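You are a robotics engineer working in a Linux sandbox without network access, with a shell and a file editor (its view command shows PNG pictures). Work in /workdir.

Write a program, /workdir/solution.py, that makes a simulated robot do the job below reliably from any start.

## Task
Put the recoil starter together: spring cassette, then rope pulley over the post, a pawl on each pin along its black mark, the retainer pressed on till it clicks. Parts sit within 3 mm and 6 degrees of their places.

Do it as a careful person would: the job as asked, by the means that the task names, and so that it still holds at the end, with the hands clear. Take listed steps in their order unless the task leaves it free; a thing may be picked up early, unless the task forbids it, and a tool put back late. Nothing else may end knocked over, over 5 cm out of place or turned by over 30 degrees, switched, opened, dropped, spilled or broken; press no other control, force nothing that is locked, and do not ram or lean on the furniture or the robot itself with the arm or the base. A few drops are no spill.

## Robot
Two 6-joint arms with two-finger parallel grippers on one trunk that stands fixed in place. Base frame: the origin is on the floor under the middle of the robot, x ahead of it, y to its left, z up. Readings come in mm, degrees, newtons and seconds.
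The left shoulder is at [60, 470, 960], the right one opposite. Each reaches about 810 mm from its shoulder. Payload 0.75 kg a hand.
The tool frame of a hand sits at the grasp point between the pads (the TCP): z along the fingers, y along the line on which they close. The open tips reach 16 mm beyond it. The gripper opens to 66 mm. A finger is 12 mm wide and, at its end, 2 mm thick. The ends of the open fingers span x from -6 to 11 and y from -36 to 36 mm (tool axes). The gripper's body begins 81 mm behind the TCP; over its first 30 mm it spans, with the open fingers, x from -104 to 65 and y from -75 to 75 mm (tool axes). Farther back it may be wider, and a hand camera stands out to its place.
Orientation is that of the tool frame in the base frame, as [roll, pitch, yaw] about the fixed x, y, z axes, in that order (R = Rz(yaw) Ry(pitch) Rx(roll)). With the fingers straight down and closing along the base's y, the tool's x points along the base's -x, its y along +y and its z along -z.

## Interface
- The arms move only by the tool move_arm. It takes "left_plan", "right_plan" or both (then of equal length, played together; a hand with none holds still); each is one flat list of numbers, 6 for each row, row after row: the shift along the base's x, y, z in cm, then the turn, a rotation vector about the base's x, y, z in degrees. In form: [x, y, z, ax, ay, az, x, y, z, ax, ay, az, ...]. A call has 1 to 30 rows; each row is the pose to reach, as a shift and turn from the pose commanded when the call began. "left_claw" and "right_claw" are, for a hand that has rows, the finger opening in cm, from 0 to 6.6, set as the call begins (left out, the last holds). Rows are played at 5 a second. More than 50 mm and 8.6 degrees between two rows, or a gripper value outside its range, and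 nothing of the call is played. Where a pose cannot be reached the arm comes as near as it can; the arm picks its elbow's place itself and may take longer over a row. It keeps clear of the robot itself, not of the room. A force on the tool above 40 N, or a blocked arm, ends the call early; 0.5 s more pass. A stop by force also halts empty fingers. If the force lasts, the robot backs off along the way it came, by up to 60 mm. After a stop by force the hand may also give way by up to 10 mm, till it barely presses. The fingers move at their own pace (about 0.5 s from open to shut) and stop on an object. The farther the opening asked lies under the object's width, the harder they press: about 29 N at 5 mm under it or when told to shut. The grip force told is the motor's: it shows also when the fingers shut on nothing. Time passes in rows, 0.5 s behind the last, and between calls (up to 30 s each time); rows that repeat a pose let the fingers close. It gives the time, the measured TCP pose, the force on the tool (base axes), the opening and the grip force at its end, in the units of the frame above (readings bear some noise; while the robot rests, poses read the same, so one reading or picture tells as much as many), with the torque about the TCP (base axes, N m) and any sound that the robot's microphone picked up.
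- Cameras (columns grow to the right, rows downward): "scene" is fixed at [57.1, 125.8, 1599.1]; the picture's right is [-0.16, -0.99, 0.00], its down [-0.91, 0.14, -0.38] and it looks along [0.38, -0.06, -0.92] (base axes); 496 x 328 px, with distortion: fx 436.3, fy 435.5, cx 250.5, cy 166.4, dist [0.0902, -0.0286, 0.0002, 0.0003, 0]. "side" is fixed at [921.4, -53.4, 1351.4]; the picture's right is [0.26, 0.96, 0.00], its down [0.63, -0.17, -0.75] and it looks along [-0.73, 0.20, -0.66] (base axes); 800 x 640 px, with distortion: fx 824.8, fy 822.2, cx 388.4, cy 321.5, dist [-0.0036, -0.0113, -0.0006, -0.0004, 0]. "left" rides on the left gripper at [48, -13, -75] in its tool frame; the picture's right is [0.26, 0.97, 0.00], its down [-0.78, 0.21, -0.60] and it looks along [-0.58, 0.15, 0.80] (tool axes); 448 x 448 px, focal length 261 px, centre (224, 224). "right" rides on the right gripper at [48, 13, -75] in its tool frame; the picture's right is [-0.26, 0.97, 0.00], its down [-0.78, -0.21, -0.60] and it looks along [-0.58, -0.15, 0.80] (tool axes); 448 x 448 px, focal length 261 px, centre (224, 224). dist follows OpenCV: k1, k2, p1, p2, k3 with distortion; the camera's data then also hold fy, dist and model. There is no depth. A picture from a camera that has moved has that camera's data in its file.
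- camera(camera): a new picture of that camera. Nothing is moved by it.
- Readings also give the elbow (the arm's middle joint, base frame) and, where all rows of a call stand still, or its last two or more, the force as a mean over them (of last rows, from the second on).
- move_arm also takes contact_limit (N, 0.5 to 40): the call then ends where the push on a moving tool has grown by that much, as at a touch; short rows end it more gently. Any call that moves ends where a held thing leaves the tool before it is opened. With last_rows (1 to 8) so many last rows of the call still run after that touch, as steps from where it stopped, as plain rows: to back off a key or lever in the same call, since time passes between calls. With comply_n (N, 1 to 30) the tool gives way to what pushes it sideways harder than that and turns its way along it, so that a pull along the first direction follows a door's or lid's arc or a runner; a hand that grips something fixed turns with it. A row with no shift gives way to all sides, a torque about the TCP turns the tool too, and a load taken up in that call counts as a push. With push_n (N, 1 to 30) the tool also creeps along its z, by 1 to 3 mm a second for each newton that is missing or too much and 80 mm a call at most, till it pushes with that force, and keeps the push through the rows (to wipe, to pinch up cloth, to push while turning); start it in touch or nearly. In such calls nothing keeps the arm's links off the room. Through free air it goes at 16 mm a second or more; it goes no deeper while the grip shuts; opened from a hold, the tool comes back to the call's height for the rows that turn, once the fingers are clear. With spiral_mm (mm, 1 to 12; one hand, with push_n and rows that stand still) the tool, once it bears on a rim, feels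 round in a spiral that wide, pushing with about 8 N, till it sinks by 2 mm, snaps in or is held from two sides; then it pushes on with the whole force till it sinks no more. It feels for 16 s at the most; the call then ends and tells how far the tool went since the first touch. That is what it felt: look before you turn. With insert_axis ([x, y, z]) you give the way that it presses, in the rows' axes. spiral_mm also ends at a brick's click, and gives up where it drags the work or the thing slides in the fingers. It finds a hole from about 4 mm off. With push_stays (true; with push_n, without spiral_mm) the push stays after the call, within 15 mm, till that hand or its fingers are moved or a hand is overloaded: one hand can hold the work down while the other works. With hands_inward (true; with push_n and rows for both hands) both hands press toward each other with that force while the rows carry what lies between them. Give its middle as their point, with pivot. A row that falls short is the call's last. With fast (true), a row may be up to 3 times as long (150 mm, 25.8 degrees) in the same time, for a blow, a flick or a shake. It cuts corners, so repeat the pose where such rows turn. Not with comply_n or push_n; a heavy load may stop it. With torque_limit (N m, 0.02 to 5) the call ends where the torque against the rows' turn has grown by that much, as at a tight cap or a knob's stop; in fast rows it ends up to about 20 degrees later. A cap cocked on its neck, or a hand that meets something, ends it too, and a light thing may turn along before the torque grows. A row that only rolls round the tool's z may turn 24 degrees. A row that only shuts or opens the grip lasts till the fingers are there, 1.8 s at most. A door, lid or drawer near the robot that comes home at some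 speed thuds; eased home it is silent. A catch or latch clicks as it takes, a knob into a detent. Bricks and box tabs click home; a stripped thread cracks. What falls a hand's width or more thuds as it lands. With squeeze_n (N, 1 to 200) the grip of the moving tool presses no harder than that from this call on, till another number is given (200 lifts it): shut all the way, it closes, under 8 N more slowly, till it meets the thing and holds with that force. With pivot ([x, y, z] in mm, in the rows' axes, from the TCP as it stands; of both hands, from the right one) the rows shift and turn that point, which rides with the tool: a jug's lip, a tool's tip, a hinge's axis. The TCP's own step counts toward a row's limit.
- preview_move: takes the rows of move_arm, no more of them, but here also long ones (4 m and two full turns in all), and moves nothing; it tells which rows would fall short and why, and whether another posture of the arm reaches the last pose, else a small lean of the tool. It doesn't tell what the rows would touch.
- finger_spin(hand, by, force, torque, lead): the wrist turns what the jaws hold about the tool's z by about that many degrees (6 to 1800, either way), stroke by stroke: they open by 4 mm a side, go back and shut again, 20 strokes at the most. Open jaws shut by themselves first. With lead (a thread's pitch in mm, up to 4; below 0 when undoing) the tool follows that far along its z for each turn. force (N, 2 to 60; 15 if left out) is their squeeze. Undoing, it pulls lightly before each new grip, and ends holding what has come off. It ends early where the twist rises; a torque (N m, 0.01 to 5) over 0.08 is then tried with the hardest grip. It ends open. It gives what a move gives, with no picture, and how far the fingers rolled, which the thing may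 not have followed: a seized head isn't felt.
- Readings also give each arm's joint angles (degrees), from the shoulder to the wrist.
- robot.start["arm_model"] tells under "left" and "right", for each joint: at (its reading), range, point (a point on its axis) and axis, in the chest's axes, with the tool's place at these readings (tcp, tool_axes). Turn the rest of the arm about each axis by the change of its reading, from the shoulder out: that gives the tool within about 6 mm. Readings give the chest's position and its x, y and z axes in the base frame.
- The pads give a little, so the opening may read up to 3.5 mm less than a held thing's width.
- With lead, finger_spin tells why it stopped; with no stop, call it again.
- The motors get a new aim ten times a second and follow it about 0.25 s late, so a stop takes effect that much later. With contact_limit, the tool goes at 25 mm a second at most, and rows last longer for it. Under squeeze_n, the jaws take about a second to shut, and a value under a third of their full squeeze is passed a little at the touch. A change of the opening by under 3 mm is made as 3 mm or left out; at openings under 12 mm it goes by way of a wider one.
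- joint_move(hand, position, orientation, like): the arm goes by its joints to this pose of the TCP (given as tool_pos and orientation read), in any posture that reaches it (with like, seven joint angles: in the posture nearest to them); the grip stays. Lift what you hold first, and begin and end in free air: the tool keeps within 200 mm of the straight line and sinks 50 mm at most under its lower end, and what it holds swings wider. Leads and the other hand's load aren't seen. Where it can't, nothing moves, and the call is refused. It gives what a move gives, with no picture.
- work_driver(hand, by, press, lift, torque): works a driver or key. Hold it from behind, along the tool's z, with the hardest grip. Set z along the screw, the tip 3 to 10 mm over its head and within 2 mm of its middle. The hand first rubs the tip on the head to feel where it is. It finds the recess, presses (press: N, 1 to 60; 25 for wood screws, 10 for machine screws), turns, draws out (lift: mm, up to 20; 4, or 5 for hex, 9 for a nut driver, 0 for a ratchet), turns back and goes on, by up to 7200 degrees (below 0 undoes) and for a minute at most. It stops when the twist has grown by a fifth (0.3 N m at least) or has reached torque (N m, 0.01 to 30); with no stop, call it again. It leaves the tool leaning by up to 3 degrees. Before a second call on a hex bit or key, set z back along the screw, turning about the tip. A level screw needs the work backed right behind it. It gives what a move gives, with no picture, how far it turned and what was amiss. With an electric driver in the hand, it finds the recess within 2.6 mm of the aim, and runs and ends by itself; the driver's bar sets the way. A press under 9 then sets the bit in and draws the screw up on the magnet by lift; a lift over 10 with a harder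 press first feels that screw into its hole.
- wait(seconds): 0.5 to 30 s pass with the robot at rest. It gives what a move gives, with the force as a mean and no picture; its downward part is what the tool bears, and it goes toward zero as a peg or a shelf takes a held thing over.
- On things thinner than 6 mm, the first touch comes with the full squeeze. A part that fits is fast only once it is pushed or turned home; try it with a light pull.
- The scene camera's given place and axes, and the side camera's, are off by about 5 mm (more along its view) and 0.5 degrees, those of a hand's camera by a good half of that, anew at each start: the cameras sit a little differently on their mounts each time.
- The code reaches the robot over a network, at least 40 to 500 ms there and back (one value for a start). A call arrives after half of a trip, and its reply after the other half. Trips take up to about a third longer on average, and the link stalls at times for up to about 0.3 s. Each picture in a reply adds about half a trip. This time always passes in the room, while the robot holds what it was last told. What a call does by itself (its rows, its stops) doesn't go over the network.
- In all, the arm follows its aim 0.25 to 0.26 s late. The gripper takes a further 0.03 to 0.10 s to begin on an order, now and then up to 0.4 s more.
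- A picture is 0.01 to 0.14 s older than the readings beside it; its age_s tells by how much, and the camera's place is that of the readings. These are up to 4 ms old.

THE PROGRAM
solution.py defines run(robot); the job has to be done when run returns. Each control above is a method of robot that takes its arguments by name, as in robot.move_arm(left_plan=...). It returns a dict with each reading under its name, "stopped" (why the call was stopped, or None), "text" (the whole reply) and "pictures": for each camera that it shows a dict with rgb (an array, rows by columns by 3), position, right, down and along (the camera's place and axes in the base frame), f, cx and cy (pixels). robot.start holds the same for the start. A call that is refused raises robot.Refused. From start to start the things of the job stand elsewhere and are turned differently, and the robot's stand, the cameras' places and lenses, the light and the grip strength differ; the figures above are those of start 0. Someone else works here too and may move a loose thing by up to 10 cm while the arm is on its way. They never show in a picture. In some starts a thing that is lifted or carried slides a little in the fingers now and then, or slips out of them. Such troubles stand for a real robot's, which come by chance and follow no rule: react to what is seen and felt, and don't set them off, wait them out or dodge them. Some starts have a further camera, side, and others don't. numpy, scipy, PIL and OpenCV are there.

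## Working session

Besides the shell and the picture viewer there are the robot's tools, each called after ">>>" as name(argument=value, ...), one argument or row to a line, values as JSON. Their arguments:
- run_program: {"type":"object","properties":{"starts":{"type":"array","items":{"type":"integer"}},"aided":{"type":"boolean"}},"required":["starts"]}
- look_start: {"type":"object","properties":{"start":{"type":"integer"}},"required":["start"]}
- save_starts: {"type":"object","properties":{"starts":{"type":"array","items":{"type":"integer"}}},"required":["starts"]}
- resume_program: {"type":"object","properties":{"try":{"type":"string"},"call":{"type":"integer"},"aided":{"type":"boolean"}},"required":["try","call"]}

Start 0 reads:
time: 0.0
left_tool_pos: [423.4, 299.4, 1035.3]
left_orientation: [179.6, -1.0, 179.9]
left_force: [0.3, 0.4, 0.4]
left_ft_torque: [0.01, 0.04, 0.01]
left_gripper_width: 65.9
left_gripper_force: 0.1
left_joint angles: [25.1, 8.9, 0.0, 83.3, 0.1, 88.8, 24.9]
left_elbow: [155.1, 424.9, 1247.1]
right_tool_pos: [335.7, -108.0, 1021.0]
right_orientation: [-179.0, -0.8, -179.7]
right_force: [-0.5, 0.9, 0.1]
right_ft_torque: [-0.01, 0.03, -0.03]
right_gripper_width: 65.9
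right_gripper_force: 0.1
right_joint angles: [52.7, 20.2, 0.0, 69.8, 0.1, 91.3, 52.3]
right_elbow: [157.1, -342.8, 1220.7]
chest position: [-0.0, -0.0, 960.0]
chest axes: [[1.0, 0.0, 0.0], [0.0, 1.0, 0.0], [0.0, 0.0, 1.0]]
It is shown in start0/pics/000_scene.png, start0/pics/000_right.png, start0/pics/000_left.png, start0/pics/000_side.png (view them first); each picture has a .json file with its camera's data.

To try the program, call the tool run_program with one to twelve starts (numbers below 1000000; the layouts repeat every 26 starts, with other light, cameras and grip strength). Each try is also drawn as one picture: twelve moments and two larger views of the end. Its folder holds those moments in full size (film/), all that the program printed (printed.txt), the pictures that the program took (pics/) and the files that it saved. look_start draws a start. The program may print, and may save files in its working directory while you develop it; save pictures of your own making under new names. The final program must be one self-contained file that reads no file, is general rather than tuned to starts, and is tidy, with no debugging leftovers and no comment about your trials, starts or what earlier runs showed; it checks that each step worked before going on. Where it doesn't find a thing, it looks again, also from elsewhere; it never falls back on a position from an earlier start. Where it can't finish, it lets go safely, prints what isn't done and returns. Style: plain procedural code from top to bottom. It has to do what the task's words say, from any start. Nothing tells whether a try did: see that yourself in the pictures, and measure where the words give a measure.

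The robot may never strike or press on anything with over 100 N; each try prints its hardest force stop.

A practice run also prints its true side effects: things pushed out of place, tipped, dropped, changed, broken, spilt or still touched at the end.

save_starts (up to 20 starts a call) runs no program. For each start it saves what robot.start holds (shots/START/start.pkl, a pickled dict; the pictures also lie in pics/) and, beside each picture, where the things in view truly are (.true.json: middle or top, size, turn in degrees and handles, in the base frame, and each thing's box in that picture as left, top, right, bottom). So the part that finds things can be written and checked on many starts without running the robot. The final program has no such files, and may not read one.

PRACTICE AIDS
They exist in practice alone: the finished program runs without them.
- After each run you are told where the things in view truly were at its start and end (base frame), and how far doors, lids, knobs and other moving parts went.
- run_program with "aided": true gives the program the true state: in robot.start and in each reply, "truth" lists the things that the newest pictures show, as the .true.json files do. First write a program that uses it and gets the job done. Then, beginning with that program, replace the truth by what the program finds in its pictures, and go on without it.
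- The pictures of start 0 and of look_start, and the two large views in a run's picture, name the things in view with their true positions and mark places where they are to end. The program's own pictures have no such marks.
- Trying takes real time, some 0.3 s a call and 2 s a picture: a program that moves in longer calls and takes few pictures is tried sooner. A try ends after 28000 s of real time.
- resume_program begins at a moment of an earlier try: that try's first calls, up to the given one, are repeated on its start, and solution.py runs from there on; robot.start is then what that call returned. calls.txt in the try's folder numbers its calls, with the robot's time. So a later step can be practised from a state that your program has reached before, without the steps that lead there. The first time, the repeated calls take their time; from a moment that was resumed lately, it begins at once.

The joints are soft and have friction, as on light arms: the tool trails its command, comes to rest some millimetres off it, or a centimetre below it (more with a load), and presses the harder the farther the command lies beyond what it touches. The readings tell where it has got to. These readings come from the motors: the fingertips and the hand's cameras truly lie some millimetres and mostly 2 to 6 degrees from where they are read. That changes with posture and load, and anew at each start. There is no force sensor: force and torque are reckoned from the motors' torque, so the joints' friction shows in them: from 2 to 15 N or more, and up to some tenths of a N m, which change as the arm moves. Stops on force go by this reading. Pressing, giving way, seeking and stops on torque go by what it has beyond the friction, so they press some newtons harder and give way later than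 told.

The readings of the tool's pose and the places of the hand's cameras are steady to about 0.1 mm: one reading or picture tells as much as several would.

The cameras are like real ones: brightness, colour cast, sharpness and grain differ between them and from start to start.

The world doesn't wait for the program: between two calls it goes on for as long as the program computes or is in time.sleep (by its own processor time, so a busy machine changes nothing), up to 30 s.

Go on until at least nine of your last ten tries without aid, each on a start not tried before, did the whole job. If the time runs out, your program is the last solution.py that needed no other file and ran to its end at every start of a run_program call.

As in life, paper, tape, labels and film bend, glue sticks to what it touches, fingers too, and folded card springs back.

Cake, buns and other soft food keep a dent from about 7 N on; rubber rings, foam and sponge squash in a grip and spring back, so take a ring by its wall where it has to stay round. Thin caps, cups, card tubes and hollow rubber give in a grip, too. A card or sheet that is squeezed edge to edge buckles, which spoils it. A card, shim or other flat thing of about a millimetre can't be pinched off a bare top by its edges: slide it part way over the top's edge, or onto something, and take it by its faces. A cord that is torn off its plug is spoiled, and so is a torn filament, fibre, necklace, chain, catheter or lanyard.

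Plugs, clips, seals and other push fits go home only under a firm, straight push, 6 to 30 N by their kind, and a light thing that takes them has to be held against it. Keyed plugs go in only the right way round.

```bash
cd /workdir; ls -laR . | head -50; cat start0/pics/*.json; nproc; python3 -c "import cv2, numpy, scipy; print(cv2.__version__, numpy.__version__, scipy.__version__)"
```

```text
.:
total 16
drwxr-xr-x  4 agent agent 4096 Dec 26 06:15 .
drwxr-xr-x 22 root  root  4096 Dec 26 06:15 ..
drwxr-xr-x  2 agent agent 4096 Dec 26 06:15 pics
drwxr-xr-x  3 agent agent 4096 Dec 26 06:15 start0

./pics:
total 8
drwxr-xr-x 2 agent agent 4096 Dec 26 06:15 .
drwxr-xr-x 4 agent agent 4096 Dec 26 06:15 ..

./start0:
total 12
drwxr-xr-x 3 agent agent 4096 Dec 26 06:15 .
drwxr-xr-x 4 agent agent 4096 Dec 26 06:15 ..
drwxr-xr-x 2 agent agent 4096 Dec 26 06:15 pics

./start0/pics:
total 1704
drwxr-xr-x 2 agent agent   4096 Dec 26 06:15 .
drwxr-xr-x 3 agent agent   4096 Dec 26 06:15 ..
-rw-r--r-- 1 agent agent    195 Jan  1  1970 000_left.json
-rw-r--r-- 1 agent agent 339604 Jan  1  1970 000_left.png
-rw-r--r-- 1 agent agent    197 Jan  1  1970 000_right.json
-rw-r--r-- 1 agent agent 292466 Jan  1  1970 000_right.png
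-rw-r--r-- 1 agent agent    274 Jan  1  1970 000_scene.json
-rw-r--r-- 1 agent agent 268953 Jan  1  1970 000_scene.png
-rw-r--r-- 1 agent agent    276 Jan  1  1970 000_side.json
-rw-r--r-- 1 agent agent 811497 Jan  1  1970 000_side.png
{"position": [377.1, 285.3, 1110.6], "right": [-0.2538, 0.9672, 0.0111], "down": [0.7869, 0.1998, 0.5838], "along": [0.5623, 0.1569, -0.8118], "f": 261.3, "cx": 224.0, "cy": 224.0, "age_s": 0.04}{"position": [288.6, -94.9, 1096.0], "right": [0.2501, 0.968, -0.0204], "down": [0.7857, -0.1906, 0.5886], "along": [0.5658, -0.1631, -0.8082], "f": 261.3, "cx": 224.0, "cy": 224.0, "age_s": 0.041}{"position": [57.1, 125.8, 1599.1], "right": [-0.1564, -0.9877, 0.0], "down": [-0.9135, 0.1447, -0.3802], "along": [0.3755, -0.0595, -0.9249], "f": 436.3, "cx": 250.5, "cy": 166.4, "fy": 435.5, "dist": [0.0902, -0.0286, 0.0002, 0.0003, 0], "model": "radial", "age_s": 0.044}{"position": [921.4, -53.4, 1351.4], "right": [0.2643, 0.9645, 0.0], "down": [0.6328, -0.1734, -0.7546], "along": [-0.7278, 0.1994, -0.6561], "f": 824.8, "cx": 388.4, "cy": 321.5, "fy": 822.2, "dist": [-0.0036, -0.0113, -0.0006, -0.0004, 0], "model": "radial", "age_s": 0.076}2
4.12.0 2.3.5 1.16.1
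```

View /workdir/start0/pics/000_scene.png

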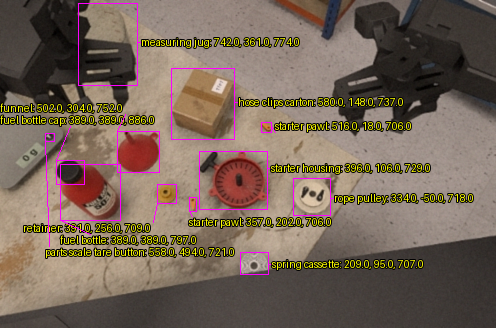

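View /workdir/start0/pics/000_right.png

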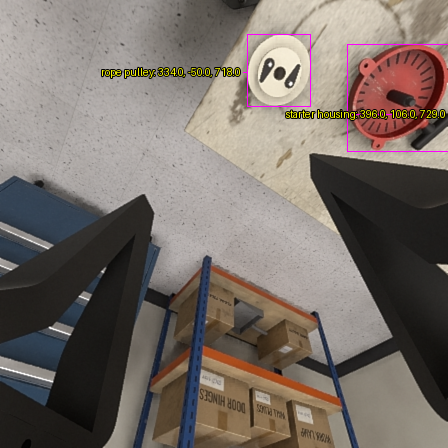

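View /workdir/start0/pics/000_left.png

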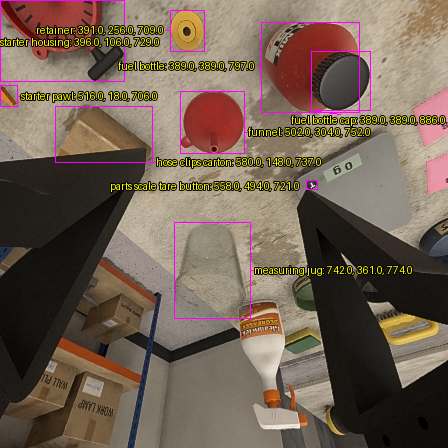

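View /workdir/start0/pics/000_side.png

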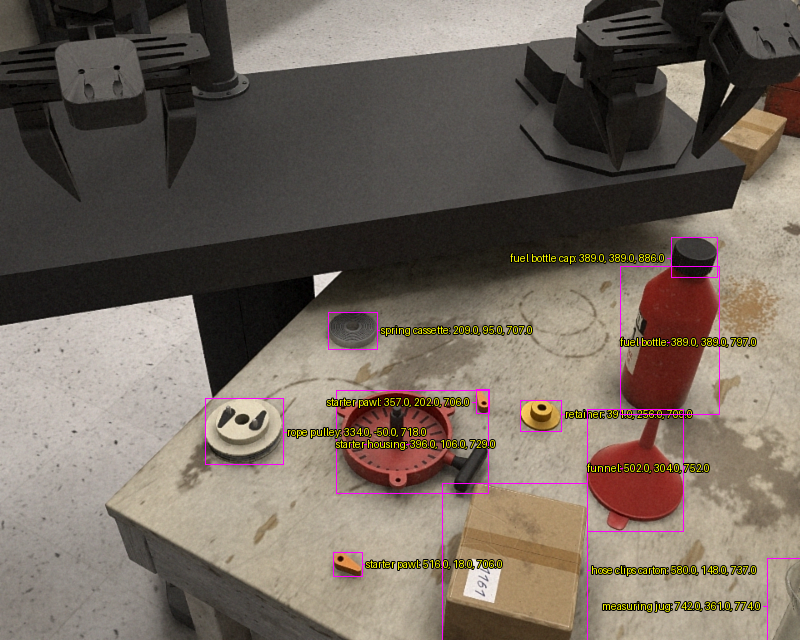

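>>> save_starts(
  starts=[0,1,2,3,4,5,6,7,8,9,10,11,12],
)

```text
shots/0: start.pkl, pics/000_scene.true.json, pics/000_right.true.json, pics/000_left.true.json, pics/000_side.true.json
shots/1: start.pkl, pics/000_scene.true.json, pics/000_right.true.json, pics/000_left.true.json, pics/000_side.true.json
shots/2: start.pkl, pics/000_scene.true.json, pics/000_right.true.json, pics/000_left.true.json, pics/000_side.true.json
shots/3: start.pkl, pics/000_scene.true.json, pics/000_right.true.json, pics/000_left.true.json, pics/000_side.true.json
shots/4: start.pkl, pics/000_scene.true.json, pics/000_right.true.json, pics/000_left.true.json, pics/000_side.true.json
shots/5: start.pkl, pics/000_scene.true.json, pics/000_right.true.json, pics/000_left.true.json, pics/000_side.true.json
shots/6: start.pkl, pics/000_scene.true.json, pics/000_right.true.json, pics/000_left.true.json, pics/000_side.true.json
shots/7: start.pkl, pics/000_scene.true.json, pics/000_right.true.json, pics/000_left.true.json, pics/000_side.true.json
shots/8: start.pkl, pics/000_scene.true.json, pics/000_right.true.json, pics/000_left.true.json, pics/000_side.true.json
shots/9: start.pkl, pics/000_scene.true.json, pics/000_right.true.json, pics/000_left.true.json, pics/000_side.true.json
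shots/10: start.pkl, pics/000_scene.true.json, pics/000_right.true.json, pics/000_left.true.json, pics/000_side.true.json
shots/11: start.pkl, pics/000_scene.true.json, pics/000_right.true.json, pics/000_left.true.json, pics/000_side.true.json
shots/12: start.pkl, pics/000_scene.true.json, pics/000_right.true.json, pics/000_left.true.json, pics/000_side.true.json
```

>>> save_starts(
  starts=[13,14,15,16,17,18,19,20,21,22,23,24,25],
)

```text
shots/13: start.pkl, pics/000_scene.true.json, pics/000_right.true.json, pics/000_left.true.json, pics/000_side.true.json
shots/14: start.pkl, pics/000_scene.true.json, pics/000_right.true.json, pics/000_left.true.json, pics/000_side.true.json
shots/15: start.pkl, pics/000_scene.true.json, pics/000_right.true.json, pics/000_left.true.json, pics/000_side.true.json
shots/16: start.pkl, pics/000_scene.true.json, pics/000_right.true.json, pics/000_left.true.json, pics/000_side.true.json
shots/17: start.pkl, pics/000_scene.true.json, pics/000_right.true.json, pics/000_left.true.json, pics/000_side.true.json
shots/18: start.pkl, pics/000_scene.true.json, pics/000_right.true.json, pics/000_left.true.json, pics/000_side.true.json
shots/19: start.pkl, pics/000_scene.true.json, pics/000_right.true.json, pics/000_left.true.json, pics/000_side.true.json
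shots/20: start.pkl, pics/000_scene.true.json, pics/000_right.true.json, pics/000_left.true.json, pics/000_side.true.json
shots/21: start.pkl, pics/000_scene.true.json, pics/000_right.true.json, pics/000_left.true.json, pics/000_side.true.json
shots/22: start.pkl, pics/000_scene.true.json, pics/000_right.true.json, pics/000_left.true.json, pics/000_side.true.json
shots/23: start.pkl, pics/000_scene.true.json, pics/000_right.true.json, pics/000_left.true.json, pics/000_side.true.json
shots/24: start.pkl, pics/000_scene.true.json, pics/000_right.true.json, pics/000_left.true.json, pics/000_side.true.json
shots/25: start.pkl, pics/000_scene.true.json, pics/000_right.true.json, pics/000_left.true.json, pics/000_side.true.json
```

```bash
cd /workdir; ls -R shots/0; cat shots/0/pics/000_side.true.json; echo; python3 -c "
import pickle,pprint
d=pickle.load(open('shots/0/start.pkl','rb'))
for k,v in d.items():
    if k=='pictures':
        for c,p in v.items():
            print(c,{a:(b.shape if a=='rgb' else b) for a,b in p.items()})
    else: print(k,':'); pprint.pprint(v,width=200)
"
```

```text
shots/0:
pics
start.pkl

shots/0/pics:
000_left.json
000_left.png
000_left.true.json
000_right.json
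000_right.png
000_right.true.json
000_scene.json
000_scene.png
000_scene.true.json
000_side.json
000_side.png
000_side.true.json
{"time_s": 0.0, "things": [{"name": "starter housing", "centre": [396.0, 106.0, 729.0], "size": [128.0, 159.0, 55.0], "yaw": -44.0, "tilt": 0, "foot_top_z": [702.0, 757.0], "box": [336, 390, 488, 493]}, {"name": "spring cassette", "centre": [209.0, 95.0, 707.0], "size": [56.0, 53.0, 10.0], "yaw": 83.0, "tilt": 0, "foot_top_z": [702.0, 712.0], "box": [328, 312, 377, 349]}, {"name": "rope pulley", "centre": [334.0, -50.0, 718.0], "size": [78.0, 78.0, 32.0], "yaw": -137.0, "tilt": 0, "foot_top_z": [702.0, 734.0], "box": [205, 398, 283, 464]}, {"name": "starter pawl", "centre": [357.0, 202.0, 706.0], "size": [12.0, 27.0, 9.0], "yaw": 88.0, "tilt": 0, "foot_top_z": [702.0, 711.0], "box": [476, 389, 489, 413]}, {"name": "starter pawl", "centre": [516.0, 18.0, 706.0], "size": [12.0, 27.0, 9.0], "yaw": -47.0, "tilt": 0, "foot_top_z": [702.0, 711.0], "box": [333, 552, 362, 576]}, {"name": "retainer", "centre": [391.0, 256.0, 709.0], "size": [42.0, 40.0, 14.0], "yaw": 139.0, "tilt": 0, "foot_top_z": [702.0, 716.0], "box": [520, 400, 561, 431]}, {"name": "fuel bottle cap", "centre": [389.0, 389.0, 886.0], "size": [38.0, 38.0, 20.0], "yaw": -45.0, "tilt": 0, "foot_top_z": [876.0, 896.0], "box": [671, 237, 717, 277]}, {"name": "fuel bottle", "centre": [389.0, 389.0, 797.0], "size": [72.0, 71.0, 190.0], "yaw": -45.0, "tilt": 0, "foot_top_z": [702.0, 892.0], "box": [620, 266, 719, 414]}, {"name": "funnel", "centre": [502.0, 304.0, 752.0], "size": [108.0, 92.0, 100.0], "yaw": -45.0, "tilt": 0, "foot_top_z": [702.0, 802.0], "box": [587, 409, 683, 531]}, {"name": "hose clips carton", "centre": [580.0, 148.0, 737.0], "size": [120.0, 100.0, 70.0], "yaw": -31.0, "tilt":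 0, "foot_top_z": [702.0, 772.0], "box": [442, 483, 587, 653]}, {"name": "parts scale tare button", "centre": [558.0, 494.0, 721.0], "handles": [[558.0, 494.0, 723.0]], "moves": "slides", "axis": [0.0, 0.0, -1.0], "now": -0.0, "shut_open": [0.0, 2.0]}, {"name": "measuring jug", "centre": [742.0, 361.0, 774.0], "size": [173.0, 120.0, 145.0], "yaw": 55.0, "tilt": 0, "foot_top_z": [702.0, 847.0], "handles": [[789.0, 426.0, 782.0]], "box": [767, 558, 804, 653]}]}
stopped :
None
text :
('time: 0.0\n'
 'left_tool_pos: [423.4, 299.4, 1035.3]\n'
 'left_orientation: [179.6, -1.0, 179.9]\n'
 'left_force: [0.3, 0.4, 0.4]\n'
 'left_ft_torque: [0.01, 0.04, 0.01]\n'
 'left_gripper_width: 65.9\n'
 'left_gripper_force: 0.1\n'
 'left_joint angles: [25.1, 8.9, 0.0, 83.3, 0.1, 88.8, 24.9]\n'
 'left_elbow: [155.1, 424.9, 1247.1]\n'
 'right_tool_pos: [335.7, -108.0, 1021.0]\n'
 'right_orientation: [-179.0, -0.8, -179.7]\n'
 'right_force: [-0.5, 0.9, 0.1]\n'
 'right_ft_torque: [-0.01, 0.03, -0.03]\n'
 'right_gripper_width: 65.9\n'
 'right_gripper_force: 0.1\n'
 'right_joint angles: [52.7, 20.2, 0.0, 69.8, 0.1, 91.3, 52.3]\n'
 'right_elbow: [157.1, -342.8, 1220.7]\n'
 'chest position: [-0.0, -0.0, 960.0]\n'
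 'chest axes: [[1.0, 0.0, 0.0], [0.0, 1.0, 0.0], [0.0, 0.0, 1.0]]')
time :
0.0
left_tool_pos :
[423.4, 299.4, 1035.3]
left_orientation :
[179.6, -1.0, 179.9]
left_force :
[0.3, 0.4, 0.4]
left_ft_torque :
[0.01, 0.04, 0.01]
left_gripper_width :
65.9
left_gripper_force :
0.1
left_joint angles :
[25.1, 8.9, 0.0, 83.3, 0.1, 88.8, 24.9]
left_elbow :
[155.1, 424.9, 1247.1]
right_tool_pos :
[335.7, -108.0, 1021.0]
right_orientation :
[-179.0, -0.8, -179.7]
right_force :
[-0.5, 0.9, 0.1]
right_ft_torque :
[-0.01, 0.03, -0.03]
right_gripper_width :
65.9
right_gripper_force :
0.1
right_joint angles :
[52.7, 20.2, 0.0, 69.8, 0.1, 91.3, 52.3]
right_elbow :
[157.1, -342.8, 1220.7]
chest position :
[-0.0, -0.0, 960.0]
chest axes :
[[1.0, 0.0, 0.0], [0.0, 1.0, 0.0], [0.0, 0.0, 1.0]]
scene {'position': array([  57.1,  125.8, 1599.1]), 'right': array([-0.1564, -0.9877,  0.    ]), 'down': array([-0.9135,  0.1447, -0.3802]), 'along': array([ 0.3755, -0.0595, -0.9249]), 'f': 436.3, 'cx': 250.5, 'cy': 166.4, 'fy': 435.5, 'dist': array([ 0.0902, -0.0286,  0.0002,  0.0003,  0.    ]), 'model': 'radial', 'age_s': 0.044, 'rgb': (328, 496, 3)}
right {'position': array([ 288.6,  -94.9, 1096. ]), 'right': array([ 0.2501,  0.968 , -0.0204]), 'down': array([ 0.7857, -0.1906,  0.5886]), 'along': array([ 0.5658, -0.1631, -0.8082]), 'f': 261.3, 'cx': 224.0, 'cy': 224.0, 'age_s': 0.041, 'rgb': (448, 448, 3)}
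left {'position': array([ 377.1,  285.3, 1110.6]), 'right': array([-0.2538,  0.9672,  0.0111]), 'down': array([0.7869, 0.1998, 0.5838]), 'along': array([ 0.5623,  0.1569, -0.8118]), 'f': 261.3, 'cx': 224.0, 'cy': 224.0, 'age_s': 0.04, 'rgb': (448, 448, 3)}
side {'position': array([ 921.4,  -53.4, 1351.4]), 'right': array([0.2643, 0.9645, 0.    ]), 'down': array([ 0.6328, -0.1734, -0.7546]), 'along': array([-0.7278,  0.1994, -0.6561]), 'f': 824.8, 'cx': 388.4, 'cy': 321.5, 'fy': 822.2, 'dist': array([-0.0036, -0.0113, -0.0006, -0.0004,  0.    ]), 'model': 'radial', 'age_s': 0.076, 'rgb': (640, 800, 3)}
arm_model :
{'left': {'at': [25.1, 8.93, 0.0, 83.35, 0.08, 88.81, 24.92],
          'axis': [[0.0, 0.0, -1.0], [0.4242, 0.9056, 0.0], [0.0, 0.0, 0.0], [0.4242, 0.9056, 0.0], [-0.9049, 0.4238, 0.0398], [0.4241, 0.9056, -0.0014], [0.0178, -0.0067, 0.9998]],
          'point': [[60.0, 470.0, -48.0], [60.0, 470.0, 0.0], [60.0, 470.0, 0.0], [155.5, 425.3, 287.1], [336.4, 340.5, 279.2], [426.9, 298.1, 275.2], [425.0, 298.8, 170.5]],
          'range': [[-175.0, 175.0], [-104.0, 70.0], [0.0, 0.0], [2.0, 178.0], [-175.0, 175.0], [-105.0, 126.0], [-175.0, 175.0]],
          'slides': [False, False, False, False, False, False, False],
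          'tcp': [423.4, 299.5, 75.5],
          'tool_axes': [[-0.9999, 0.0022, 0.017], [0.0023, 1.0, 0.0067], [-0.017, 0.0067, -0.9998]]},
 'right': {'at': [52.72, 20.22, 0.0, 69.81, 0.05, 91.25, 52.32],
           'axis': [[0.0, 0.0, 1.0], [-0.7957, 0.6057, 0.0], [0.0, 0.0, 0.0], [-0.7957, 0.6057, 0.0], [0.6057, 0.7957, -0.0005], [-0.7957, 0.6057, 0.0009], [-0.0143, -0.0173, -0.9997]],
           'point': [[60.0, -470.0, -48.1], [60.0, -470.0, 0.0], [60.0, -470.0, 0.0], [156.7, -343.0, 260.9], [277.8, -183.9, 260.8], [338.4, -104.3, 260.8], [336.9, -106.1, 156.0]],
           'range': [[-175.0, 175.0], [-104.0, 70.0], [0.0, 0.0], [2.0, 178.0], [-175.0, 175.0], [-105.0, 126.0], [-175.0, 175.0]],
           'slides': [False, False, False, False, False, False, False],
           'tcp': [335.6, -107.8, 61.1],
           'tool_axes': [[-0.9999, -0.006, 0.0136], [-0.0062, 0.9998, -0.0172], [-0.0135, -0.0173, -0.9998]]}}
```

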